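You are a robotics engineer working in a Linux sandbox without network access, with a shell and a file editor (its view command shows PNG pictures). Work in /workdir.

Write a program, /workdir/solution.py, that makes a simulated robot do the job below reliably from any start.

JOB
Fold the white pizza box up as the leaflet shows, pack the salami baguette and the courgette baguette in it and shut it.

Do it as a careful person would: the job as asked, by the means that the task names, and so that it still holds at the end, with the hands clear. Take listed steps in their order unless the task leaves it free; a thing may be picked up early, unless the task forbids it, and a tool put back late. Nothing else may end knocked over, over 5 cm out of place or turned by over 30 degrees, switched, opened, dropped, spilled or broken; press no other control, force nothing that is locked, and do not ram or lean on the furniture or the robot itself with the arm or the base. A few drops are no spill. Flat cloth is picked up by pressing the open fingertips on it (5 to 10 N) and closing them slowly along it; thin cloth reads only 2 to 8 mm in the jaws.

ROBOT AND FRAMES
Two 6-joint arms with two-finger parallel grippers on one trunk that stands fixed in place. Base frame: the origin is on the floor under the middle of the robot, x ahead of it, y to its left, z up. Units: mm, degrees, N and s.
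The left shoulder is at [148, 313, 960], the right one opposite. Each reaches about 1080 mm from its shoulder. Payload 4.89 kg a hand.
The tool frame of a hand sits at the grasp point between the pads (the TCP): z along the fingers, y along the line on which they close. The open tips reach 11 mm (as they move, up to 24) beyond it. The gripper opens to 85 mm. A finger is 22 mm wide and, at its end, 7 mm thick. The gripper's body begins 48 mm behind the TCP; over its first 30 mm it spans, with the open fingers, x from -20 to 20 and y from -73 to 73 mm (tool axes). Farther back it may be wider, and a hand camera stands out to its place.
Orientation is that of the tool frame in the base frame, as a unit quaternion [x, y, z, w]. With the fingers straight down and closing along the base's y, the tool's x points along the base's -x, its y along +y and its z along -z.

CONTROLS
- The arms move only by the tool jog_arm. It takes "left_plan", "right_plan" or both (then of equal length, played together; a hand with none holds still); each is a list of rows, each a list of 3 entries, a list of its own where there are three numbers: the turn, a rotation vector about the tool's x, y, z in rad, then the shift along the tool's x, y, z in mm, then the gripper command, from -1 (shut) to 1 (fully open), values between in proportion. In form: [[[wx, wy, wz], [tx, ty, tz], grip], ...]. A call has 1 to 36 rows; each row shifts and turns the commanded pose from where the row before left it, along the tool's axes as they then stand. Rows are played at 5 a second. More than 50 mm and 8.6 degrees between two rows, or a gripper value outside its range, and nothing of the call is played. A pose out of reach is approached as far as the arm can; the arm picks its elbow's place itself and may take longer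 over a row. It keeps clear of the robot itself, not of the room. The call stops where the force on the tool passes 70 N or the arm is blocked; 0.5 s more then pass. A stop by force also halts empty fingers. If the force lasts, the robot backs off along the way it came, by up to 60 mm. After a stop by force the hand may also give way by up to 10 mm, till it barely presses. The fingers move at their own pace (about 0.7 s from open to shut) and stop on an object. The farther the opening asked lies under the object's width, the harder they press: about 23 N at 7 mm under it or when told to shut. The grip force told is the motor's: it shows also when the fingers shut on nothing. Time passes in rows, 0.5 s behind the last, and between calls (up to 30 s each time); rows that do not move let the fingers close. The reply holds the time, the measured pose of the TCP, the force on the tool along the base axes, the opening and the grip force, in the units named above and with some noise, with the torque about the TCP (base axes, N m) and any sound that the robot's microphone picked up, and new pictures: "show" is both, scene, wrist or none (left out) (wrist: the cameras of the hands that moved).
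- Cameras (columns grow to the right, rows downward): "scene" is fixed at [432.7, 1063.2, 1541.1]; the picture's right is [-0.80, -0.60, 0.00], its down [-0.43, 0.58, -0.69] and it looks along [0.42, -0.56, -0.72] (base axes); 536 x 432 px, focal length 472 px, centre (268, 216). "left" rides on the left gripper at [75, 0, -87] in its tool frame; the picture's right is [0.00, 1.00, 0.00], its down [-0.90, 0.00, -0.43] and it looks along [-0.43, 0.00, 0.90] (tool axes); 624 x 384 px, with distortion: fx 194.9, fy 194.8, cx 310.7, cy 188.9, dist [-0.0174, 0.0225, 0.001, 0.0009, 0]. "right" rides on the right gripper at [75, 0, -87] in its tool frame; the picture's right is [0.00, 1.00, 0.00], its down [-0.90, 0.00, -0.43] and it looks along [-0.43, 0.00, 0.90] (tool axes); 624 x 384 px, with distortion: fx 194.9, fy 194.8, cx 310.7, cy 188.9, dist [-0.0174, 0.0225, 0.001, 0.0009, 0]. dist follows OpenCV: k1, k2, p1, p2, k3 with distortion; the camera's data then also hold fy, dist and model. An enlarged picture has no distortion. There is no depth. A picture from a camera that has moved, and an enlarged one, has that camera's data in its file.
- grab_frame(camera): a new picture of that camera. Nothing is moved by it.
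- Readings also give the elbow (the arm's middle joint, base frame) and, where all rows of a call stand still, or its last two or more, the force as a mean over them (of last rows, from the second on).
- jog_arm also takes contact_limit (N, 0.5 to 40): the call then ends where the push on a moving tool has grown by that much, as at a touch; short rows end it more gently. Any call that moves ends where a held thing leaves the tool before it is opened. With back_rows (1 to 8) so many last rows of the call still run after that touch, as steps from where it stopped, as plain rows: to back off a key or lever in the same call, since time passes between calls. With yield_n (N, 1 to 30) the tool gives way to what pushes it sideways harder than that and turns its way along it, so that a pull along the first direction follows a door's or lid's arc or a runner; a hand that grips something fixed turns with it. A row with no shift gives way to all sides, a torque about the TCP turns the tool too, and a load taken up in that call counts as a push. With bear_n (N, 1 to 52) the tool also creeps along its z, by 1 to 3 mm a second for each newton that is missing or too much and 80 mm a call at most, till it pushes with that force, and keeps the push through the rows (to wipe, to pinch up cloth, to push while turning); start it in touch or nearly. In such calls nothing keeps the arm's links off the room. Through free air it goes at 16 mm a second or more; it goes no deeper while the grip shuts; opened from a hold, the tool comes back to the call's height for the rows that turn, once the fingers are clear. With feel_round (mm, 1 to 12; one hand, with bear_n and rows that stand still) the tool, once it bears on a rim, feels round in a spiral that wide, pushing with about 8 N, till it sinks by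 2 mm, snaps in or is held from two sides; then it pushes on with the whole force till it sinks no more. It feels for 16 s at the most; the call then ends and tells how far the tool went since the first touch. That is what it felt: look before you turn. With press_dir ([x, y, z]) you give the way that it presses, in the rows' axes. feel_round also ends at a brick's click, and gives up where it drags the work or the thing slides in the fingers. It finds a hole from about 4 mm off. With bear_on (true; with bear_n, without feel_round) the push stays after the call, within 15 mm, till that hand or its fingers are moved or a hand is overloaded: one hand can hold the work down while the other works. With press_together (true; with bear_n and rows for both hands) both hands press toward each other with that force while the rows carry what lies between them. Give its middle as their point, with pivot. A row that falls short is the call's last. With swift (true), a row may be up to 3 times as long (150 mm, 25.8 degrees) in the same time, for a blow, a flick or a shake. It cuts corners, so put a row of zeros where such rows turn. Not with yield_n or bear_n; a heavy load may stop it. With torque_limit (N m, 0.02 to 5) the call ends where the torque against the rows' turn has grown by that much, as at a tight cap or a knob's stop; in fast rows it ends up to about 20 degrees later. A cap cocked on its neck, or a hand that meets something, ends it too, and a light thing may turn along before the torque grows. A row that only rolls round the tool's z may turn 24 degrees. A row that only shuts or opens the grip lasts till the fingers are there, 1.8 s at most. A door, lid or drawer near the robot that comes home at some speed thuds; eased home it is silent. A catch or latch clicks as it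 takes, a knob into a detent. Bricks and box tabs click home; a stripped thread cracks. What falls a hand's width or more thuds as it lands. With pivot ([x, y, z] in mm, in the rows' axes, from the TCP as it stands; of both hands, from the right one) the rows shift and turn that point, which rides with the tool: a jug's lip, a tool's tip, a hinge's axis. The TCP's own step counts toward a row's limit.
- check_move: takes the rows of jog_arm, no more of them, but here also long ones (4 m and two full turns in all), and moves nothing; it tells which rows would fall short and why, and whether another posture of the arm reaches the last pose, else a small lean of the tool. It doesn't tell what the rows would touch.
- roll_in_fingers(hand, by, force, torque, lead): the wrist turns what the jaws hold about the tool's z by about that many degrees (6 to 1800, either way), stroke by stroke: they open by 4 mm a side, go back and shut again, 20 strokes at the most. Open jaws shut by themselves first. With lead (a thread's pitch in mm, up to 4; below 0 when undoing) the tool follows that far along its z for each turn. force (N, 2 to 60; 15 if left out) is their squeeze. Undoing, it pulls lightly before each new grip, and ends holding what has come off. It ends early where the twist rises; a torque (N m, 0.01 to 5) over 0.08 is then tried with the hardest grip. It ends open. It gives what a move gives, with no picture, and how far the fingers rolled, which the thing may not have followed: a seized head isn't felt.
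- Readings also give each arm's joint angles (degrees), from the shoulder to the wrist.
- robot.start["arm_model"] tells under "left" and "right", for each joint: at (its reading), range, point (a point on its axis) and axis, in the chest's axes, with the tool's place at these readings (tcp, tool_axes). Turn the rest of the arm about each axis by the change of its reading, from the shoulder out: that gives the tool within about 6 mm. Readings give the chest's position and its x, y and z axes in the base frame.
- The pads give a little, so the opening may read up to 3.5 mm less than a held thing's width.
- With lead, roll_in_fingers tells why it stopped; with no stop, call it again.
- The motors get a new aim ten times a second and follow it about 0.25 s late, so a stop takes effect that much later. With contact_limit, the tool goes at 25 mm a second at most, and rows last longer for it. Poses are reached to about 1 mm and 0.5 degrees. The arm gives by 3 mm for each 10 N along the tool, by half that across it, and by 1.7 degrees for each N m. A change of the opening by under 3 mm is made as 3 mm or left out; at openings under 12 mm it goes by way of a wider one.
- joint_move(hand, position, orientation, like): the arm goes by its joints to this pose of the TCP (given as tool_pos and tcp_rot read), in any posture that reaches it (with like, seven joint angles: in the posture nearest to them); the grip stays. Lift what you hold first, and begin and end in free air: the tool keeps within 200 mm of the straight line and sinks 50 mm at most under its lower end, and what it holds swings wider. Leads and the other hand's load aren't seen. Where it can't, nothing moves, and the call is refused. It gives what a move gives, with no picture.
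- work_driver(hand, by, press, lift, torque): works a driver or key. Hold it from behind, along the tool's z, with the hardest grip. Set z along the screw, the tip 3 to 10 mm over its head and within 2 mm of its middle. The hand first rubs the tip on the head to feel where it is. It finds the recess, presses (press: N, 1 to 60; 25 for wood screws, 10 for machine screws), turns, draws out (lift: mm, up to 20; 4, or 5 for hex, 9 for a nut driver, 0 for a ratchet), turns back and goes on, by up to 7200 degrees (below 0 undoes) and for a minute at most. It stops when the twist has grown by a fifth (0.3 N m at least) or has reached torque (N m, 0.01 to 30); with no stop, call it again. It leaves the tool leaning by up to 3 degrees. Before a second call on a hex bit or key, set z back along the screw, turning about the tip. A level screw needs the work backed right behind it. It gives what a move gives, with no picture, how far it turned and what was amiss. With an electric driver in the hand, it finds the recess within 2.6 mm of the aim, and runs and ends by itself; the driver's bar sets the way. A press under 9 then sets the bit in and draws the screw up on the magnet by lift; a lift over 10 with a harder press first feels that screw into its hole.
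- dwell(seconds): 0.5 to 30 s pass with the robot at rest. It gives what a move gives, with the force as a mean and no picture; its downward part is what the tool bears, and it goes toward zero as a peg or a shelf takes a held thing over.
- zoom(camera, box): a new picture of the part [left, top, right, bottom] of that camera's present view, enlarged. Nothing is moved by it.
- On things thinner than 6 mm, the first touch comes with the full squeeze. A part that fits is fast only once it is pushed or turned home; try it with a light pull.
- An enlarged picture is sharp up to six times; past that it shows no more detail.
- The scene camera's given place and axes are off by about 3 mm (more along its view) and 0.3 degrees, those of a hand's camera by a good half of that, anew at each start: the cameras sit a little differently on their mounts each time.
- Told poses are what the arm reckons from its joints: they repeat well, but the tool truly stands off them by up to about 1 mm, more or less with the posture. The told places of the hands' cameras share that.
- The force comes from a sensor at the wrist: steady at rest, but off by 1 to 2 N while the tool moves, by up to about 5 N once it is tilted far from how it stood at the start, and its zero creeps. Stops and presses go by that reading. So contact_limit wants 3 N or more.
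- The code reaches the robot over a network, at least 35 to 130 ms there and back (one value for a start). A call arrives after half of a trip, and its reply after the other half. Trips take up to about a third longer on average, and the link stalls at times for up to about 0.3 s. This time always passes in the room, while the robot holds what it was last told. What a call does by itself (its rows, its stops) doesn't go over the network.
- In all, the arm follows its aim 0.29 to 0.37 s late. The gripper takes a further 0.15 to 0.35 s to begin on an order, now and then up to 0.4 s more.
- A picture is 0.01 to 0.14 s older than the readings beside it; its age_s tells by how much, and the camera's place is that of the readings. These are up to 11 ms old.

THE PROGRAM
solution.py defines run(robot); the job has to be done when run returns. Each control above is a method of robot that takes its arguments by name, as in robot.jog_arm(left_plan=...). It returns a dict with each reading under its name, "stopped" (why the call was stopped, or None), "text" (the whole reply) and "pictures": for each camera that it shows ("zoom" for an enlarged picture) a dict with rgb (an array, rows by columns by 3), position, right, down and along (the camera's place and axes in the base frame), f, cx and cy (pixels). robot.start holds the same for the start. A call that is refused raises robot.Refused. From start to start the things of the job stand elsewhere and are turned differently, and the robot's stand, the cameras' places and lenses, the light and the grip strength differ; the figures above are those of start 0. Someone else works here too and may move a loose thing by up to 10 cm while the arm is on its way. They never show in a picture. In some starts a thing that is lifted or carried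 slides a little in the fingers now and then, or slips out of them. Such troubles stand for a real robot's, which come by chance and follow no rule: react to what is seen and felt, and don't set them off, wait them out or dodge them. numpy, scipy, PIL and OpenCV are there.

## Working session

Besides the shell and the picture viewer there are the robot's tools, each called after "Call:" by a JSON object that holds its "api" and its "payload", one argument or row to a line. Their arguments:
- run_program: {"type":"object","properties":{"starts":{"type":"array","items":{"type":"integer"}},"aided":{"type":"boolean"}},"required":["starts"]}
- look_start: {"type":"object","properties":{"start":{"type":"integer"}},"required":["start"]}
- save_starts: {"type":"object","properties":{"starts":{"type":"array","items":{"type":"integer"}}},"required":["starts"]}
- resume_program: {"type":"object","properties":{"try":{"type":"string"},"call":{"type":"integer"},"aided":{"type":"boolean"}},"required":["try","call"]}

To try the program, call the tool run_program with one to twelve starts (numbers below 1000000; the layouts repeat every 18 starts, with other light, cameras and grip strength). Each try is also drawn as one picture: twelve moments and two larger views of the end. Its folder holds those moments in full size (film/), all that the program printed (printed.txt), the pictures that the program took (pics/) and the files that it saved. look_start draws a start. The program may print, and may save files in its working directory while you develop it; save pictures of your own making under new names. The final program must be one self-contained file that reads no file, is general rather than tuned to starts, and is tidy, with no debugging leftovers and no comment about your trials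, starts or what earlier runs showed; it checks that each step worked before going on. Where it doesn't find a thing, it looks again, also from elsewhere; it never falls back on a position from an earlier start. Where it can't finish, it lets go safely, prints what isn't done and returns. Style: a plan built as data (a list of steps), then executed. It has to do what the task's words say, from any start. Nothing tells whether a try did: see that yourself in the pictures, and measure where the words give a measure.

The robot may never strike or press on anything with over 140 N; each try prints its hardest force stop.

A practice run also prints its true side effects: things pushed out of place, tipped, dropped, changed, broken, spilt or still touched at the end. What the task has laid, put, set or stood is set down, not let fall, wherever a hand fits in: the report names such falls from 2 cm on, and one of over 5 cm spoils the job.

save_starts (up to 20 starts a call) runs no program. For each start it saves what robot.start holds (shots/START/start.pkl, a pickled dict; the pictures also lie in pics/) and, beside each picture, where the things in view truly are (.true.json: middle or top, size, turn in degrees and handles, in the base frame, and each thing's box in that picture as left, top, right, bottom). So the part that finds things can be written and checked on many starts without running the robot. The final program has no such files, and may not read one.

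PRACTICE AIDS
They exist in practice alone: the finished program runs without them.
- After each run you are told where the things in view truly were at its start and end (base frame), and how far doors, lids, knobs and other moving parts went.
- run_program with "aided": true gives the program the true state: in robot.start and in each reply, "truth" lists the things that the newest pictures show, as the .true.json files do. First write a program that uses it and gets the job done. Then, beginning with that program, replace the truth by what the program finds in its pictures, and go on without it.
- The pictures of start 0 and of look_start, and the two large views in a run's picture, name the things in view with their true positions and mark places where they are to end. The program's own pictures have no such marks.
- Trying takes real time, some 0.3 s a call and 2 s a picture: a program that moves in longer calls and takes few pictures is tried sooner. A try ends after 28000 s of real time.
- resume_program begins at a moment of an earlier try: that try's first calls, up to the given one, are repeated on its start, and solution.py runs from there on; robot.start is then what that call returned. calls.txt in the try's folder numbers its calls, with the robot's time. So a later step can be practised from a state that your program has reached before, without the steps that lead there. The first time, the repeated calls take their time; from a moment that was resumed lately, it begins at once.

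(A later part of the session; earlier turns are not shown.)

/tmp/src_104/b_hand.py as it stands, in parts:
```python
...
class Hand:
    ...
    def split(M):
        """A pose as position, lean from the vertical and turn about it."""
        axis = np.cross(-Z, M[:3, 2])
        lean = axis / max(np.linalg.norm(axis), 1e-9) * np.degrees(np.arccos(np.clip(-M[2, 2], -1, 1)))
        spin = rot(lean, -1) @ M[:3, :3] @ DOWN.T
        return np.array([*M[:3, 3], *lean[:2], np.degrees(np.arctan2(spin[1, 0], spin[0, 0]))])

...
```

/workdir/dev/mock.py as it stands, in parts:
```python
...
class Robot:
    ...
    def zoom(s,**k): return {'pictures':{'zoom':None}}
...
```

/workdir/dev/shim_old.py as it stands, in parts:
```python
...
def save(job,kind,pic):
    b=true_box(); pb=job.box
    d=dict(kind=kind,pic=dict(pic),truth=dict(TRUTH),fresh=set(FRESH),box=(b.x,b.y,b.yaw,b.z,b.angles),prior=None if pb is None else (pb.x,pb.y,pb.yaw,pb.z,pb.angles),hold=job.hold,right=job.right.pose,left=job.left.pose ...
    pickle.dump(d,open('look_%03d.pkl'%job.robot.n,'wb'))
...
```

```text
truly, at the start (base frame, mm): white pizza box middle [741.0, 462.0, 741.0], turned -20.0 degrees; salami baguette middle [900.0, 203.0, 763.0], turned 154.0 degrees; white pizza box inside top [741.0, 464.0, 743.0], turned -20.0 degrees; courgette baguette middle [853.0, 123.0, 763.0], turned 146.0 degrees; red plug middle [756.0, -58.0, 747.0], turned -81.0 degrees; yellow plug middle [758.0, -198.0, 747.0], turned -81.0 degrees; white pizza box left side middle [632.0, 502.0, 741.0], turned to 0.0 degrees (shut 90.0, open 0.0); white pizza box left front ear middle [591.0, 386.0, 741.0], turned to -0.0 degrees (shut 90.0, open 0.0); white pizza box left back ear middle [673.0, 614.0, 741.0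], turned to 0.0 degrees (shut 90.0, open 0.0); serving board middle [877.0, 164.0, 746.0], turned 149.0 degrees; white pizza box front wall middle [700.0, 349.0, 741.0], turned to -0.0 degrees (shut 90.0, open 0.0); white pizza box left lid wing middle [723.0, 723.0, 741.0], turned to 0.0 degrees (shut 90.0, open 0.0); white pizza box back wall middle [782.0, 576.0, 741.0], turned to -0.0 degrees (shut 90.0, open 0.0); white pizza box wall top middle [691.0, 323.0, 741.0], turned to -0.0 degrees (shut 90.0, open 0.0); white pizza box inner wall middle [681.0, 298.0, 741.0], turned to 0.0 degrees (shut 90.0, open 0.0)
truly, at the end (base frame, mm): white pizza box middle [707.0, 455.0, 741.0], turned 15.0 degrees; white pizza box inside top [707.0, 457.0, 743.0], turned 15.0 degrees; courgette baguette middle [669.0, 440.0, 754.0], turned 104.0 degrees; white pizza box lid middle [706.0, 462.0, 786.0], turned to 94.5 degrees (shut 90.0, open 0.0); white pizza box wall top middle [731.0, 365.0, 789.0], turned to 92.6 degrees (shut 90.0, open 0.0); white pizza box right lid wing middle [789.0, 481.0, 767.0], turned to 95.6 degrees (shut 90.0, open 0.0); white pizza box right side middle [796.0, 478.0, 766.0], turned to 89.7 degrees (shut 90.0, open 0.0); white pizza box right back ear middle [746.0, 562.0, 766.0], turned to 89.4 degrees (shut 90.0, open 0.0); white pizza box inner wall middle [730.0, 369.0, 766.0], turned to 86.5 degrees (shut 90.0, open 0.0); white pizza box lid flap middle [729.0, 373.0, 763.0], turned to 85.2 degrees (shut 90.0, open 0.0); white pizza box back wall middle [683.0, 550.0, 766.0], turned to 87.5 degrees (shut 90.0, open 0.0); white pizza box front wall middle [732.0, 362.0, 766.0], turned to 89.4 degrees (shut 90.0, open 0.0); white pizza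 box left lid wing middle [624.0, 438.0, 767.0], turned to 96.0 degrees (shut 90.0, open 0.0); white pizza box left side middle [619.0, 432.0, 766.0], turned to 90.0 degrees (shut 90.0, open 0.0); white pizza box left front ear middle [670.0, 349.0, 765.0], turned to 89.6 degrees (shut 90.0, open 0.0); white pizza box left back ear middle [621.0, 530.0, 765.0], turned to 89.4 degrees (shut 90.0, open 0.0)
truly, parts that move: white pizza box left side turns from 90 (shut) to 0 (open) degrees: 0 at the start, 0 to 147.7 on the way, 90 at the end; white pizza box left front ear turns from 90 (shut) to 0 (open) degrees: -0 at the start, -27.8 to 151.5 on the way, 89.6 at the end; white pizza box left back ear turns from 90 (shut) to 0 (open) degrees: 0 at the start, -27.8 to 151.9 on the way, 89.4 at the end; white pizza box front wall turns from 90 (shut) to 0 (open) degrees: -0 at the start, -1.8 to 90.6 on the way, 89.4 at the end; white pizza box left lid wing turns from 90 (shut) to 0 (open) degrees: 0 at the start, 0 to 162.2 on the way, 96 at the end; white pizza box back wall turns from 90 (shut) to 0 (open) degrees: -0 at the start, -0.5 to 90.5 on the way, 87.5 at the end; white pizza box wall top turns from 90 (shut) to 0 (open) degrees: -0 at the start, -0.1 to 94.5 on the way, 92.6 at the end; white pizza box inner wall turns from 90 (shut) to 0 (open) degrees: 0 at the start, 0 to 128.2 on the way, 86.5 at the end
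The box is folded, packed and shut.

start 603279: the program ran to its end; ended at 1074 s after 475 calls; force stops 0; side effects: none; picture: runs/105_start603279/film.png
truly, at the start (base frame, mm): white pizza box middle [799.0, 465.0, 741.0], turned -9.0 degrees; salami baguette middle [809.0, 173.0, 763.0], turned 95.0 degrees; white pizza box inside top [799.0, 467.0, 743.0], turned -9.0 degrees; courgette baguette middle [717.0, 172.0, 763.0], turned 87.0 degrees; white pizza box left side middle [685.0, 483.0, 741.0], turned to 0.0 degrees (shut 90.0, open 0.0); white pizza box left back ear middle [704.0, 602.0, 741.0], turned to 0.0 degrees (shut 90.0, open 0.0); red plug middle [756.0, -58.0, 747.0], turned -81.0 degrees; serving board middle [764.0, 173.0, 746.0], turned 90.0 degrees; white pizza box left front ear middle [666.0, 362.0, 741.0], turned to -0.0 degrees (shut 90.0, open 0.0); white pizza box left lid wing middle [732.0, 718.0, 741.0], turned to 0.0 degrees (shut 90.0, open 0.0); yellow plug middle [758.0, -198.0, 747.0], turned -81.0 degrees; white pizza box back wall middle [818.0, 584.0, 741.0], turned to -0.0 degrees (shut 90.0, open 0.0); white pizza box inner wall middle [771.0, 292.0, 741.0], turned to 0.0 degrees (shut 90.0, open 0.0); white pizza box wall top middle [775.0, 319.0, 741.0], turned to -0.0 degrees (shut 90.0, open 0.0); white pizza box front wall middle [780.0, 346.0, 741.0], turned to -0.0 degrees (shut 90.0, open 0.0); white pizza box lid middle [836.0, 698.0, 741.0], turned to 0.0 degrees (shut 90.0, open 0.0)
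truly, at the end (base frame, mm): white pizza box middle [705.0, 455.0, 741.0], turned 14.0 degrees; salami baguette middle [746.0, 462.0, 754.0], turned 103.0 degrees; white pizza box inside top [705.0, 456.0, 743.0], turned 14.0 degrees; courgette baguette middle [668.0, 441.0, 754.0], turned 105.0 degrees; white pizza box lid middle [704.0, 462.0, 786.0], turned to 94.5 degrees (shut 90.0, open 0.0); white pizza box wall top middle [728.0, 364.0, 789.0], turned to 93.0 degrees (shut 90.0, open 0.0); white pizza box right lid wing middle [787.0, 480.0, 767.0], turned to 96.2 degrees (shut 90.0, open 0.0); white pizza box right side middle [794.0, 477.0, 766.0], turned to 89.7 degrees (shut 90.0, open 0.0); white pizza box right back ear middle [745.0, 561.0, 766.0], turned to 89.4 degrees (shut 90.0, open 0.0); white pizza box right front ear middle [789.0, 380.0, 766.0], turned to 89.6 degrees (shut 90.0, open 0.0); white pizza box inner wall middle [728.0, 368.0, 766.0], turned to 86.1 degrees (shut 90.0, open 0.0); white pizza box lid flap middle [726.0, 372.0, 763.0], turned to 85.2 degrees (shut 90.0, open 0.0); white pizza box back wall middle [681.0, 549.0, 766.0], turned to 87.5 degrees (shut 90.0, open 0.0); white pizza box front wall middle [729.0, 361.0, 766.0], turned to 89.4 degrees (shut 90.0, open 0.0); white pizza box left lid wing middle [622.0, 438.0, 767.0], turned to 96.4 degrees (shut 90.0, open 0.0); white pizza box left side middle [617.0, 432.0, 766.0], turned to 89.9 degrees (shut 90.0, open 0.0)
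truly, parts that move: white pizza box left side turns from 90 (shut) to 0 (open) degrees: 0 at the start, 0 to 147.6 on the way, 89.9 at the end; white pizza box left back ear turns from 90 (shut) to 0 (open) degrees: 0 at the start, -27.8 to 151.6 on the way, 90.1 at the end; white pizza box left front ear turns from 90 (shut) to 0 (open) degrees: -0 at the start, -27.8 to 151.4 on the way, 89.6 at the end; white pizza box left lid wing turns from 90 (shut) to 0 (open) degrees: 0 at the start, 0 to 162.9 on the way, 96.4 at the end; white pizza box back wall turns from 90 (shut) to 0 (open) degrees: -0 at the start, -1.2 to 90.5 on the way, 87.5 at the end; white pizza box inner wall turns from 90 (shut) to 0 (open) degrees: 0 at the start, -0.5 to 125.4 on the way, 86.1 at the end; white pizza box wall top turns from 90 (shut) to 0 (open) degrees: -0 at the start, -0.2 to 94.7 on the way, 93 at the end; white pizza box front wall turns from 90 (shut) to 0 (open) degrees: -0 at the start, -1.7 to 90.6 on the way, 89.4 at the end
The box is folded, packed and shut.

start 969364: the program ran to its end; ended at 1098 s after 475 calls; force stops 0; side effects: none; picture: runs/105_start969364/film.png
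truly, at the start (base frame, mm): white pizza box middle [744.0, 472.0, 741.0], turned -7.0 degrees; salami baguette middle [698.0, 122.0, 763.0], turned -84.0 degrees; white pizza box inside top [744.0, 474.0, 743.0], turned -7.0 degrees; courgette baguette middle [790.0, 124.0, 763.0], turned -92.0 degrees; red plug middle [756.0, -58.0, 747.0], turned -81.0 degrees; white pizza box left side middle [629.0, 487.0, 741.0], turned to 0.0 degrees (shut 90.0, open 0.0); serving board middle [743.0, 123.0, 746.0], turned -89.0 degrees; white pizza box left back ear middle [644.0, 606.0, 741.0], turned to 0.0 degrees (shut 90.0, open 0.0); white pizza box left front ear middle [614.0, 365.0, 741.0], turned to -0.0 degrees (shut 90.0, open 0.0); yellow plug middle [758.0, -198.0, 747.0], turned -81.0 degrees; white pizza box left lid wing middle [669.0, 723.0, 741.0], turned to 0.0 degrees (shut 90.0, open 0.0); white pizza box back wall middle [759.0, 592.0, 741.0], turned to -0.0 degrees (shut 90.0, open 0.0); white pizza box front wall middle [728.0, 352.0, 741.0], turned to -0.0 degrees (shut 90.0, open 0.0)
truly, at the end (base frame, mm): white pizza box middle [705.0, 454.0, 741.0], turned 15.0 degrees; salami baguette middle [745.0, 467.0, 754.0], turned -74.0 degrees; white pizza box inside top [705.0, 456.0, 743.0], turned 15.0 degrees; courgette baguette middle [666.0, 447.0, 754.0], turned -74.0 degrees; white pizza box lid middle [703.0, 461.0, 786.0], turned to 94.5 degrees (shut 90.0, open 0.0); white pizza box wall top middle [730.0, 364.0, 789.0], turned to 93.2 degrees (shut 90.0, open 0.0); white pizza box right lid wing middle [786.0, 481.0, 767.0], turned to 96.0 degrees (shut 90.0, open 0.0); white pizza box right side middle [794.0, 478.0, 766.0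], turned to 89.7 degrees (shut 90.0, open 0.0); white pizza box right front ear middle [790.0, 381.0, 766.0], turned to 89.6 degrees (shut 90.0, open 0.0); white pizza box right back ear middle [743.0, 561.0, 766.0], turned to 89.4 degrees (shut 90.0, open 0.0); white pizza box inner wall middle [729.0, 368.0, 766.0], turned to 86.0 degrees (shut 90.0, open 0.0); white pizza box lid flap middle [728.0, 372.0, 763.0], turned to 85.2 degrees (shut 90.0, open 0.0); white pizza box front wall middle [731.0, 361.0, 766.0], turned to 89.4 degrees (shut 90.0, open 0.0); white pizza box back wall middle [679.0, 548.0, 766.0], turned to 87.5 degrees (shut 90.0, open 0.0); white pizza box left lid wing middle [622.0, 436.0, 767.0], turned to 95.7 degrees (shut 90.0, open 0.0); white pizza box left side middle [617.0, 430.0, 766.0], turned to 90.0 degrees (shut 90.0, open 0.0)
truly, parts that move: white pizza box left side turns from 90 (shut) to 0 (open) degrees: 0 at the start, 0 to 147.6 on the way, 90 at the end; white pizza box left back ear turns from 90 (shut) to 0 (open) degrees: 0 at the start, -27.8 to 151.8 on the way, 90.2 at the end; white pizza box left front ear turns from 90 (shut) to 0 (open) degrees: -0 at the start, -27.8 to 151.9 on the way, 89.6 at the end; white pizza box left lid wing turns from 90 (shut) to 0 (open) degrees: 0 at the start, 0 to 161.7 on the way, 95.7 at the end; white pizza box back wall turns from 90 (shut) to 0 (open) degrees: -0 at the start, -1.6 to 90.5 on the way, 87.5 at the end; white pizza box front wall turns from 90 (shut) to 0 (open) degrees: -0 at the start, -1.7 to 90.5 on the way, 89.4 at the end; white pizza box right back ear turns from 90 (shut) to 0 (open) degrees: 0 at the start, -27.8 to 152.5 on the way, 89.4 at the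 end; white pizza box right side turns from 90 (shut) to 0 (open) degrees: 0 at the start, 0 to 147.7 on the way, 89.7 at the end
The box is folded, packed and shut.

start 347789: the program ran to its end; ended at 1100 s after 472 calls; force stops 0; side effects: none; picture: runs/105_start347789/film.png
truly, at the start (base frame, mm): white pizza box middle [732.0, 605.0, 741.0], turned -10.0 degrees; salami baguette middle [817.0, 234.0, 763.0], turned 158.0 degrees; white pizza box inside top [732.0, 606.0, 743.0], turned -10.0 degrees; courgette baguette middle [776.0, 152.0, 763.0], turned 150.0 degrees; white pizza box left front ear middle [598.0, 503.0, 741.0], turned to -0.0 degrees (shut 90.0, open 0.0); white pizza box left side middle [618.0, 624.0, 741.0], turned to 0.0 degrees (shut 90.0, open 0.0); white pizza box wall top middle [707.0, 459.0, 741.0], turned to -0.0 degrees (shut 90.0, open 0.0); white pizza box inner wall middle [703.0, 432.0, 741.0], turned to 0.0 degrees (shut 90.0, open 0.0); white pizza box front wall middle [712.0, 486.0, 741.0], turned to -0.0 degrees (shut 90.0, open 0.0)
truly, at the end (base frame, mm): white pizza box middle [710.0, 453.0, 741.0], turned 15.0 degrees; white pizza box inside top [710.0, 455.0, 743.0], turned 15.0 degrees; courgette baguette middle [672.0, 439.0, 754.0], turned 105.0 degrees; white pizza box lid middle [708.0, 460.0, 788.0], turned to 93.7 degrees (shut 90.0, open 0.0); white pizza box wall top middle [734.0, 363.0, 789.0], turned to 93.3 degrees (shut 90.0, open 0.0); white pizza box right lid wing middle [791.0, 479.0, 769.0], turned to 96.1 degrees (shut 90.0, open 0.0); white pizza box right side middle [799.0, 477.0, 766.0], turned to 89.6 degrees (shut 90.0, open 0.0); white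 pizza box right back ear middle [748.0, 560.0, 766.0], turned to 89.4 degrees (shut 90.0, open 0.0); white pizza box right front ear middle [795.0, 379.0, 766.0], turned to 89.6 degrees (shut 90.0, open 0.0); white pizza box lid flap middle [732.0, 371.0, 766.0], turned to 86.0 degrees (shut 90.0, open 0.0); white pizza box inner wall middle [733.0, 366.0, 766.0], turned to 85.9 degrees (shut 90.0, open 0.0); white pizza box back wall middle [685.0, 547.0, 766.0], turned to 87.5 degrees (shut 90.0, open 0.0); white pizza box front wall middle [735.0, 360.0, 766.0], turned to 89.4 degrees (shut 90.0, open 0.0); white pizza box left lid wing middle [627.0, 435.0, 769.0], turned to 96.5 degrees (shut 90.0, open 0.0); white pizza box left side middle [622.0, 429.0, 766.0], turned to 89.9 degrees (shut 90.0, open 0.0); white pizza box left front ear middle [674.0, 347.0, 766.0], turned to 89.6 degrees (shut 90.0, open 0.0)
truly, parts that move: white pizza box left front ear turns from 90 (shut) to 0 (open) degrees: -0 at the start, -27.8 to 151.5 on the way, 89.6 at the end; white pizza box left side turns from 90 (shut) to 0 (open) degrees: 0 at the start, 0 to 147.7 on the way, 89.9 at the end; white pizza box wall top turns from 90 (shut) to 0 (open) degrees: -0 at the start, -0 to 95 on the way, 93.3 at the end; white pizza box inner wall turns from 90 (shut) to 0 (open) degrees: 0 at the start, -0.1 to 128.1 on the way, 85.9 at the end; white pizza box front wall turns from 90 (shut) to 0 (open) degrees: -0 at the start, -1.8 to 90.5 on the way, 89.4 at the end; white pizza box right side turns from 90 (shut) to 0 (open) degrees: 0 at the start, 0 to 147.2 on the way, 89.6 at the end; white pizza box right front ear turns from 90 (shut) to 0 (open) degrees: -0 at the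 start, -27 to 151.8 on the way, 89.6 at the end; white pizza box right back ear turns from 90 (shut) to 0 (open) degrees: 0 at the start, -27.5 to 151.8 on the way, 89.4 at the end
The box is folded, packed and shut.

start 819570: the program ran to its end; ended at 1121 s after 472 calls; force stops 0; side effects: none; picture: runs/105_start819570/film.png
truly, at the start (base frame, mm): white pizza box middle [743.0, 522.0, 741.0], turned 10.0 degrees; salami baguette middle [876.0, 98.0, 763.0], turned 36.0 degrees; white pizza box inside top [743.0, 524.0, 743.0], turned 10.0 degrees; courgette baguette middle [828.0, 177.0, 763.0], turned 28.0 degrees; white pizza box left side middle [630.0, 503.0, 741.0], turned to 0.0 degrees (shut 90.0, open 0.0); white pizza box left back ear middle [609.0, 621.0, 741.0], turned to 0.0 degrees (shut 90.0, open 0.0); white pizza box left front ear middle [651.0, 382.0, 741.0], turned to -0.0 degrees (shut 90.0, open 0.0); white pizza box back wall middle [723.0, 641.0, 741.0], turned to -0.0 degrees (shut 90.0, open 0.0); white pizza box front wall middle [764.0, 403.0, 741.0], turned to -0.0 degrees (shut 90.0, open 0.0); white pizza box left lid wing middle [598.0, 740.0, 741.0], turned to 0.0 degrees (shut 90.0, open 0.0); white pizza box wall top middle [769.0, 376.0, 741.0], turned to -0.0 degrees (shut 90.0, open 0.0); white pizza box inner wall middle [773.0, 350.0, 741.0], turned to 0.0 degrees (shut 90.0, open 0.0); white pizza box lid middle [703.0, 755.0, 741.0], turned to 0.0 degrees (shut 90.0, open 0.0); white pizza box right side middle [857.0, 542.0, 741.0], turned to 0.0 degrees (shut 90.0, open 0.0); white pizza box right back ear middle [837.0, 661.0, 741.0], turned to 0.0 degrees (shut 90.0, open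 0.0); white pizza box right front ear middle [878.0, 422.0, 741.0], turned to -0.0 degrees (shut 90.0, open 0.0)
truly, at the end (base frame, mm): white pizza box middle [709.0, 457.0, 741.0], turned 14.0 degrees; salami baguette middle [749.0, 462.0, 754.0], turned 104.0 degrees; white pizza box inside top [709.0, 459.0, 743.0], turned 14.0 degrees; courgette baguette middle [672.0, 445.0, 754.0], turned 105.0 degrees; white pizza box lid middle [707.0, 464.0, 786.0], turned to 94.5 degrees (shut 90.0, open 0.0); white pizza box wall top middle [732.0, 366.0, 789.0], turned to 93.2 degrees (shut 90.0, open 0.0); white pizza box right lid wing middle [790.0, 483.0, 767.0], turned to 96.3 degrees (shut 90.0, open 0.0); white pizza box right side middle [798.0, 480.0, 766.0], turned to 89.7 degrees (shut 90.0, open 0.0); white pizza box right front ear middle [793.0, 382.0, 766.0], turned to 89.6 degrees (shut 90.0, open 0.0); white pizza box right back ear middle [748.0, 564.0, 766.0], turned to 89.4 degrees (shut 90.0, open 0.0); white pizza box inner wall middle [731.0, 370.0, 766.0], turned to 85.9 degrees (shut 90.0, open 0.0); white pizza box lid flap middle [730.0, 375.0, 763.0], turned to 85.2 degrees (shut 90.0, open 0.0); white pizza box front wall middle [733.0, 363.0, 766.0], turned to 89.4 degrees (shut 90.0, open 0.0); white pizza box back wall middle [685.0, 552.0, 766.0], turned to 87.5 degrees (shut 90.0, open 0.0); white pizza box left lid wing middle [626.0, 440.0, 767.0], turned to 96.1 degrees (shut 90.0, open 0.0); white pizza box left side middle [620.0, 434.0, 766.0], turned to 90.1 degrees (shut 90.0, open 0.0)
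truly, parts that move: white pizza box left side turns from 90 (shut) to 0 (open) degrees: 0 at the start, 0 to 147.7 on the way, 90.1 at the end; white pizza box left back ear turns from 90 (shut) to 0 (open) degrees: 0 at the start, -27.8 to 151.6 on the way, 90.1 at the end; white pizza box left front ear turns from 90 (shut) to 0 (open) degrees: -0 at the start, -27.8 to 151.8 on the way, 89.6 at the end; white pizza box back wall turns from 90 (shut) to 0 (open) degrees: -0 at the start, -1.4 to 90.5 on the way, 87.5 at the end; white pizza box front wall turns from 90 (shut) to 0 (open) degrees: -0 at the start, -1.6 to 90.5 on the way, 89.4 at the end; white pizza box left lid wing turns from 90 (shut) to 0 (open) degrees: 0 at the start, 0 to 162.2 on the way, 96.1 at the end; white pizza box wall top turns from 90 (shut) to 0 (open) degrees: -0 at the start, -1 to 95 on the way, 93.2 at the end; white pizza box inner wall turns from 90 (shut) to 0 (open) degrees: 0 at the start, -0.3 to 126.2 on the way, 85.9 at the end
The box is folded, packed and shut.

start 239036: the program ran to its end; ended at 1138 s after 509 calls; force stops 0; side effects: none; picture: runs/105_start239036/film.png
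truly, at the start (base frame, mm): white pizza box middle [796.0, 481.0, 741.0], turned 2.0 degrees; salami baguette middle [848.0, 166.0, 763.0], turned 134.0 degrees; white pizza box inside top [796.0, 483.0, 743.0], turned 2.0 degrees; courgette baguette middle [777.0, 108.0, 763.0], turned 126.0 degrees; red plug middle [756.0, -58.0, 747.0], turned -81.0 degrees; white pizza box left side middle [680.0, 477.0, 741.0], turned to 0.0 degrees (shut 90.0, open 0.0); yellow plug middle [758.0, -198.0, 747.0], turned -81.0 degrees; white pizza box left back ear middle [676.0, 597.0, 741.0], turned to 0.0 degrees (shut 90.0, open 0.0); white pizza box left front ear middle [685.0, 355.0, 741.0], turned to -0.0 degrees (shut 90.0, open 0.0); white pizza box left lid wing middle [681.0, 717.0, 741.0], turned to 0.0 degrees (shut 90.0, open 0.0); serving board middle [813.0, 138.0, 746.0], turned 129.0 degrees; white pizza box back wall middle [791.0, 602.0, 741.0], turned to -0.0 degrees (shut 90.0, open 0.0); white pizza box front wall middle [800.0, 361.0, 741.0], turned to -0.0 degrees (shut 90.0, open 0.0); white pizza box wall top middle [801.0, 333.0, 741.0], turned to -0.0 degrees (shut 90.0, open 0.0); white pizza box inner wall middle [802.0, 307.0, 741.0], turned to 0.0 degrees (shut 90.0, open 0.0); white pizza box lid middle [787.0, 718.0, 741.0], turned to 0.0 degrees (shut 90.0, open 0.0)
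truly, at the end (base frame, mm): white pizza box middle [709.0, 454.0, 741.0], turned 14.0 degrees; salami baguette middle [750.0, 460.0, 754.0], turned 104.0 degrees; white pizza box inside top [709.0, 456.0, 743.0], turned 14.0 degrees; courgette baguette middle [671.0, 442.0, 754.0], turned 103.0 degrees; white pizza box lid middle [707.0, 461.0, 786.0], turned to 94.5 degrees (shut 90.0, open 0.0); white pizza box wall top middle [731.0, 364.0, 789.0], turned to 92.6 degrees (shut 90.0, open 0.0); white pizza box right lid wing middle [791.0, 479.0, 767.0], turned to 96.4 degrees (shut 90.0, open 0.0); white pizza box right side middle [798.0, 476.0, 766.0], turned to 89.6 degrees (shut 90.0, open 0.0); white pizza box right back ear middle [750.0, 561.0, 766.0], turned to 89.4 degrees (shut 90.0, open 0.0); white pizza box right front ear middle [792.0, 378.0, 766.0], turned to 89.6 degrees (shut 90.0, open 0.0); white pizza box inner wall middle [730.0, 367.0, 766.0], turned to 86.6 degrees (shut 90.0, open 0.0); white pizza box lid flap middle [729.0, 372.0, 763.0], turned to 85.2 degrees (shut 90.0, open 0.0); white pizza box back wall middle [686.0, 549.0, 766.0], turned to 87.5 degrees (shut 90.0, open 0.0); white pizza box front wall middle [732.0, 360.0, 766.0], turned to 89.4 degrees (shut 90.0, open 0.0); white pizza box left lid wing middle [626.0, 439.0, 767.0], turned to 96.8 degrees (shut 90.0, open 0.0); white pizza box left side middle [620.0, 433.0, 766.0], turned to 89.9 degrees (shut 90.0, open 0.0)
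truly, parts that move: white pizza box left side turns from 90 (shut) to 0 (open) degrees: 0 at the start, 0 to 147 on the way, 89.9 at the end; white pizza box left back ear turns from 90 (shut) to 0 (open) degrees: 0 at the start, -26.6 to 152 on the way, 90.3 at the end; white pizza box left front ear turns from 90 (shut) to 0 (open) degrees: -0 at the start, -26.1 to 152.3 on the way, 89.6 at the end; white pizza box left lid wing turns from 90 (shut) to 0 (open) degrees: 0 at the start, 0 to 163.5 on the way, 96.8 at the end; white pizza box back wall turns from 90 (shut) to 0 (open) degrees: -0 at the start, -1.2 to 90.5 on the way, 87.5 at the end; white pizza box front wall turns from 90 (shut) to 0 (open) degrees: -0 at the start, -0.6 to 90.5 on the way, 89.4 at the end; white pizza box wall top turns from 90 (shut) to 0 (open) degrees: -0 at the start, -0.1 to 94.3 on the way, 92.6 at the end; white pizza box inner wall turns from 90 (shut) to 0 (open) degrees: 0 at the start, -0.8 to 129.8 on the way, 86.6 at the end
The box is folded, packed and shut.

start 187557: the program ran to its end; ended at 1110 s after 484 calls; force stops 0; side effects: none; picture: runs/105_start187557/film.png
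truly, at the start (base frame, mm): white pizza box middle [757.0, 512.0, 741.0], turned -10.0 degrees; salami baguette middle [890.0, 214.0, 763.0], turned 115.0 degrees; white pizza box inside top [757.0, 513.0, 743.0], turned -10.0 degrees; courgette baguette middle [804.0, 182.0, 763.0], turned 107.0 degrees; red plug middle [756.0, -58.0, 747.0], turned -81.0 degrees; yellow plug middle [758.0, -198.0, 747.0], turned -81.0 degrees; white pizza box left front ear middle [622.0, 411.0, 741.0], turned to -0.0 degrees (shut 90.0, open 0.0); white pizza box left side middle [643.0, 532.0, 741.0], turned to 0.0 degrees (shut 90.0, open 0.0); serving board middle [848.0, 198.0, 746.0], turned 110.0 degrees; white pizza box inner wall middle [726.0, 339.0, 741.0], turned to 0.0 degrees (shut 90.0, open 0.0); white pizza box left back ear middle [664.0, 650.0, 741.0], turned to 0.0 degrees (shut 90.0, open 0.0); white pizza box wall top middle [731.0, 366.0, 741.0], turned to -0.0 degrees (shut 90.0, open 0.0)
truly, at the end (base frame, mm): white pizza box middle [708.0, 452.0, 741.0], turned 15.0 degrees; salami baguette middle [747.0, 460.0, 754.0], turned 104.0 degrees; white pizza box inside top [707.0, 454.0, 743.0], turned 15.0 degrees; white pizza box lid middle [706.0, 459.0, 786.0], turned to 94.5 degrees (shut 90.0, open 0.0); white pizza box wall top middle [731.0, 362.0, 789.0], turned to 90.9 degrees (shut 90.0, open 0.0); white pizza box right lid wing middle [789.0, 478.0, 767.0], turned to 96.7 degrees (shut 90.0, open 0.0); white pizza box right side middle [796.0, 475.0, 766.0], turned to 89.7 degrees (shut 90.0, open 0.0); white pizza box right back ear middle [747.0, 559.0, 766.0], turned to 89.4 degrees (shut 90.0, open 0.0); white pizza box right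 front ear middle [792.0, 378.0, 766.0], turned to 89.6 degrees (shut 90.0, open 0.0); white pizza box inner wall middle [730.0, 366.0, 766.0], turned to 88.3 degrees (shut 90.0, open 0.0); white pizza box lid flap middle [729.0, 370.0, 763.0], turned to 85.2 degrees (shut 90.0, open 0.0); white pizza box back wall middle [683.0, 547.0, 766.0], turned to 87.5 degrees (shut 90.0, open 0.0); white pizza box front wall middle [732.0, 359.0, 766.0], turned to 89.4 degrees (shut 90.0, open 0.0); white pizza box left lid wing middle [625.0, 436.0, 767.0], turned to 97.9 degrees (shut 90.0, open 0.0); white pizza box left side middle [619.0, 429.0, 766.0], turned to 90.3 degrees (shut 90.0, open 0.0); white pizza box left back ear middle [622.0, 527.0, 765.0], turned to 89.4 degrees (shut 90.0, open 0.0)
truly, parts that move: white pizza box left front ear turns from 90 (shut) to 0 (open) degrees: -0 at the start, -27.8 to 151.5 on the way, 89.6 at the end; white pizza box left side turns from 90 (shut) to 0 (open) degrees: 0 at the start, 0 to 147.8 on the way, 90.3 at the end; white pizza box inner wall turns from 90 (shut) to 0 (open) degrees: 0 at the start, -0.6 to 125.2 on the way, 88.3 at the end; white pizza box left back ear turns from 90 (shut) to 0 (open) degrees: 0 at the start, -27.8 to 151.5 on the way, 89.4 at the end; white pizza box wall top turns from 90 (shut) to 0 (open) degrees: -0 at the start, -0.1 to 94.5 on the way, 90.9 at the end; white pizza box back wall turns from 90 (shut) to 0 (open) degrees: -0 at the start, -1.3 to 90.5 on the way, 87.5 at the end; white pizza box right side turns from 90 (shut) to 0 (open) degrees: 0 at the start, 0 to 146.9 on the way, 89.7 at the end; white pizza box right back ear turns from 90 (shut) to 0 (open) degrees: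 0 at the start, -26.5 to 152.3 on the way, 89.4 at the end
The box is folded, packed and shut.
```

```bash
cd /workdir && cmp solution.py /tmp/solution_104.py && echo same; ls -d runs/104_* runs/105_*; ls runs/104_start929036 runs/104_start929036/pics | head -80
```

```text
same
runs/104_start115177
runs/104_start476931
runs/104_start492586
runs/104_start607337
runs/104_start679255
runs/104_start788796
runs/104_start926807
runs/104_start929036
runs/105_start187557
runs/105_start239036
runs/105_start347789
runs/105_start355321
runs/105_start603279
runs/105_start819570
runs/105_start823164
runs/105_start868486
runs/105_start88208
runs/105_start969364
runs/104_start929036:
calls.txt
film
film.png
pics
printed.txt
solution.py

runs/104_start929036/pics:
000_left.json
000_left.png
000_right.json
000_right.png
000_scene.json
000_scene.png
006_zoom.json
006_zoom.png
010_zoom.json
010_zoom.png
013_zoom.json
013_zoom.png
017_zoom.json
017_zoom.png
022_zoom.json
022_zoom.png
034_zoom.json
034_zoom.png
038_zoom.json
038_zoom.png
041_zoom.json
041_zoom.png
045_zoom.json
045_zoom.png
060_zoom.json
060_zoom.png
081_zoom.json
081_zoom.png
097_zoom.json
097_zoom.png
124_zoom.json
124_zoom.png
151_zoom.json
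151_zoom.png
170_zoom.json
170_zoom.png
188_zoom.json
188_zoom.png
206_zoom.json
206_zoom.png
227_zoom.json
227_zoom.png
304_zoom.json
304_zoom.png
318_zoom.json
318_zoom.png
340_zoom.json
340_zoom.png
358_zoom.json
358_zoom.png
376_zoom.json
376_zoom.png
394_zoom.json
394_zoom.png
405_zoom.json
405_zoom.png
423_zoom.json
423_zoom.png
439_zoom.json
439_zoom.png
457_zoom.json
457_zoom.png
460_zoom.json
460_zoom.png
464_zoom.json
464_zoom.png
485_zoom.json
485_zoom.png
488_zoom.json
488_zoom.png
497_zoom.json
```

```bash
cd /workdir && for d in runs/104_* runs/105_*; do [ -d $d ] && { echo "== $d"; cat $d/printed.txt | head -10; }; done; grep -n "open(\|pickle\|imwrite\|truth\|\.save(" solution.py | head
```

```text
== runs/104_start115177
The box is folded, packed and shut.
== runs/104_start476931
The box is folded, packed and shut.
== runs/104_start492586
The box is folded, packed and shut.
== runs/104_start607337
The box is folded, packed and shut.
== runs/104_start679255
The box is folded, packed and shut.
== runs/104_start788796
The box is folded, packed and shut.
== runs/104_start926807
The box is folded, packed and shut.
== runs/104_start929036
The box is folded, packed and shut.
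== runs/105_start187557
The box is folded, packed and shut.
== runs/105_start239036
The box is folded, packed and shut.
== runs/105_start347789
The box is folded, packed and shut.
== runs/105_start355321
The box is folded, packed and shut.
== runs/105_start603279
The box is folded, packed and shut.
== runs/105_start819570
The box is folded, packed and shut.
== runs/105_start823164
The box is folded, packed and shut.
== runs/105_start868486
The box is folded, packed and shut.
== runs/105_start88208
The box is folded, packed and shut.
== runs/105_start969364
The box is folded, packed and shut.
```

```bash
cd /workdir && ls runs/104_start929036/film; ls runs/104_start929036/pics/*zoom.png | tail -12; cat > /tmp/sheet.py <<'E'
import glob,sys
from PIL import Image, ImageDraw
ds=sorted(glob.glob('runs/104_start*'))+sorted(glob.glob('runs/105_start*'))
def key(p): return int(p.split('/')[-1].split('_')[0])
for name,idx in (('a',-1),('b',-2),('c',-3)):
    W,H=330,230
    S=Image.new('RGB',(W*5,H*4),'black')
    for i,d in enumerate(ds):
        ps=sorted(glob.glob(d+'/pics/*zoom.png'),key=key)
        im=Image.open(ps[idx]).convert('RGB'); im.thumbnail((W,H))
        ImageDraw.Draw(im).text((3,3),d.split('start')[1]+' '+ps[idx].split('/')[-1],fill=(255,0,0))
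        S.paste(im,((i%5)*W,(i//5)*H))
    S.save(f'/tmp/sheet_{name}.png')
E
python3 /tmp/sheet.py
```

```text
00_0s.png
01_33s.png
02_80s.png
03_128s.png
04_181s.png
05_271s.png
06_380s.png
07_535s.png
08_731s.png
09_857s.png
10_1003s.png
11_1116s.png
runs/104_start929036/pics/457_zoom.png
runs/104_start929036/pics/460_zoom.png
runs/104_start929036/pics/464_zoom.png
runs/104_start929036/pics/485_zoom.png
runs/104_start929036/pics/488_zoom.png
runs/104_start929036/pics/497_zoom.png
runs/104_start929036/pics/500_zoom.png
runs/104_start929036/pics/504_zoom.png
runs/104_start929036/pics/525_zoom.png
runs/104_start929036/pics/528_zoom.png
runs/104_start929036/pics/537_zoom.png
runs/104_start929036/pics/559_zoom.png
```

View /tmp/sheet_a.png

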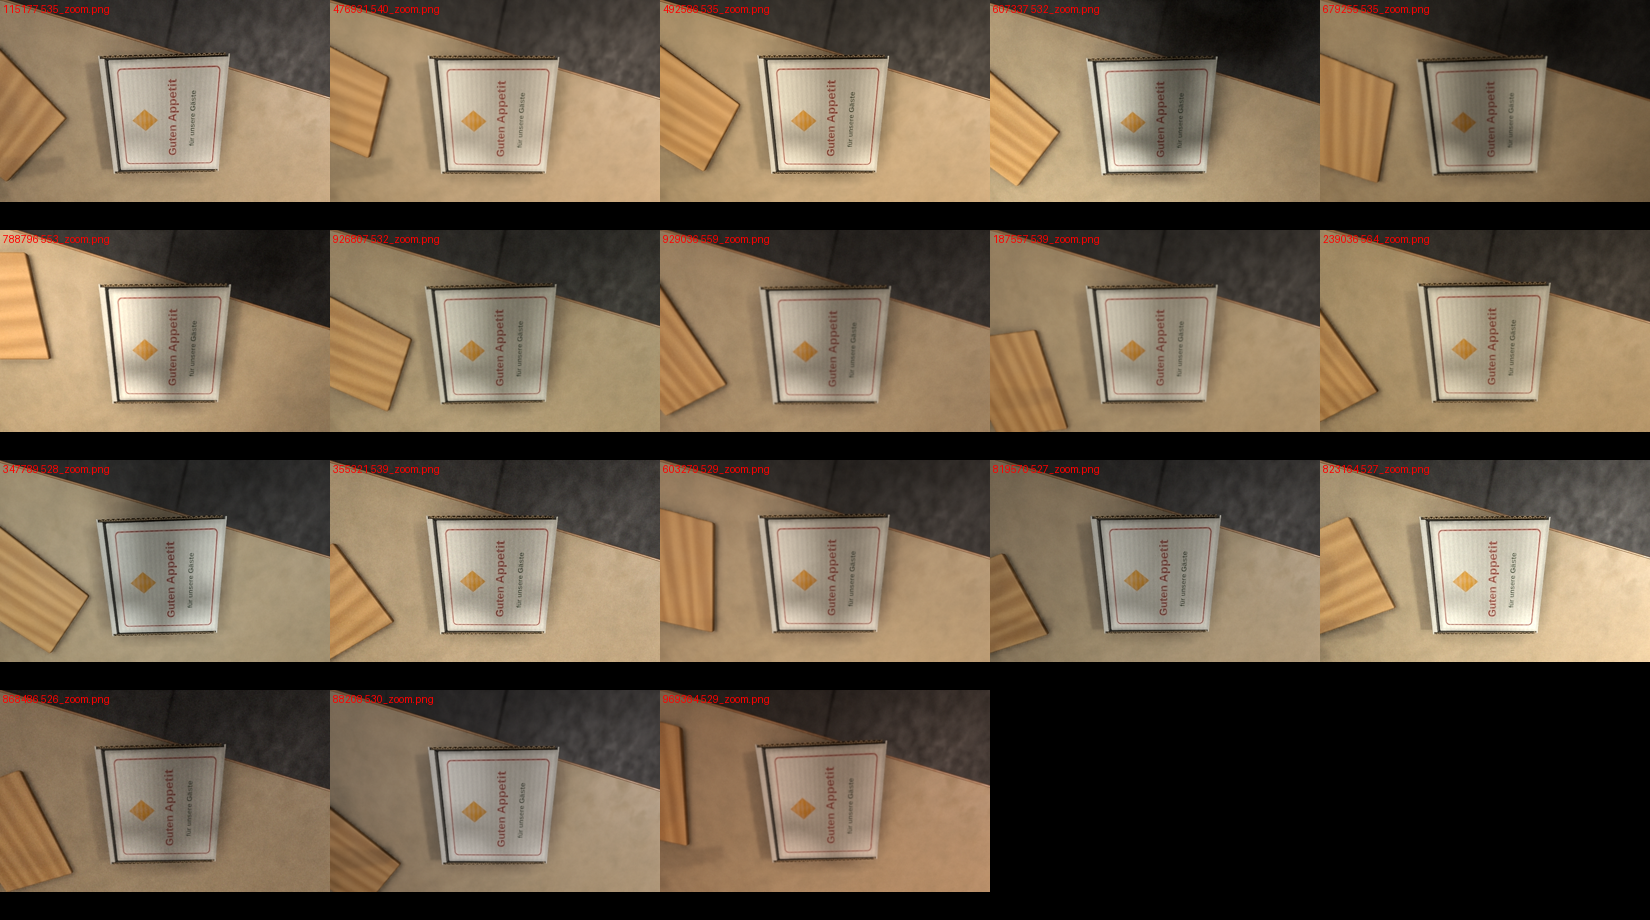

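View /tmp/sheet_b.png

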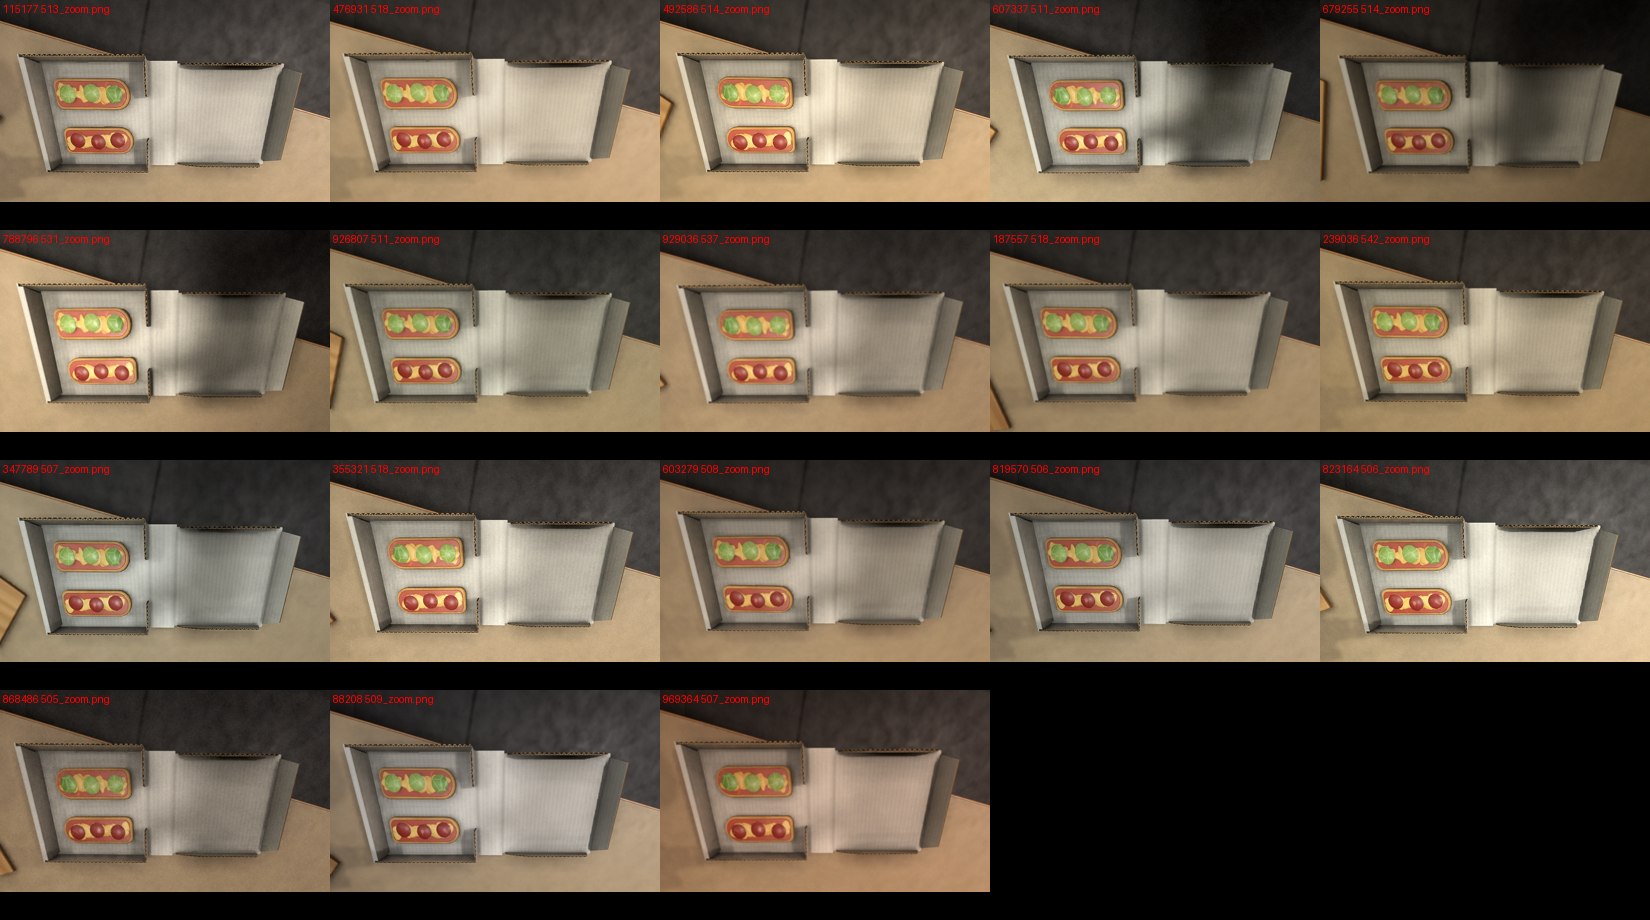

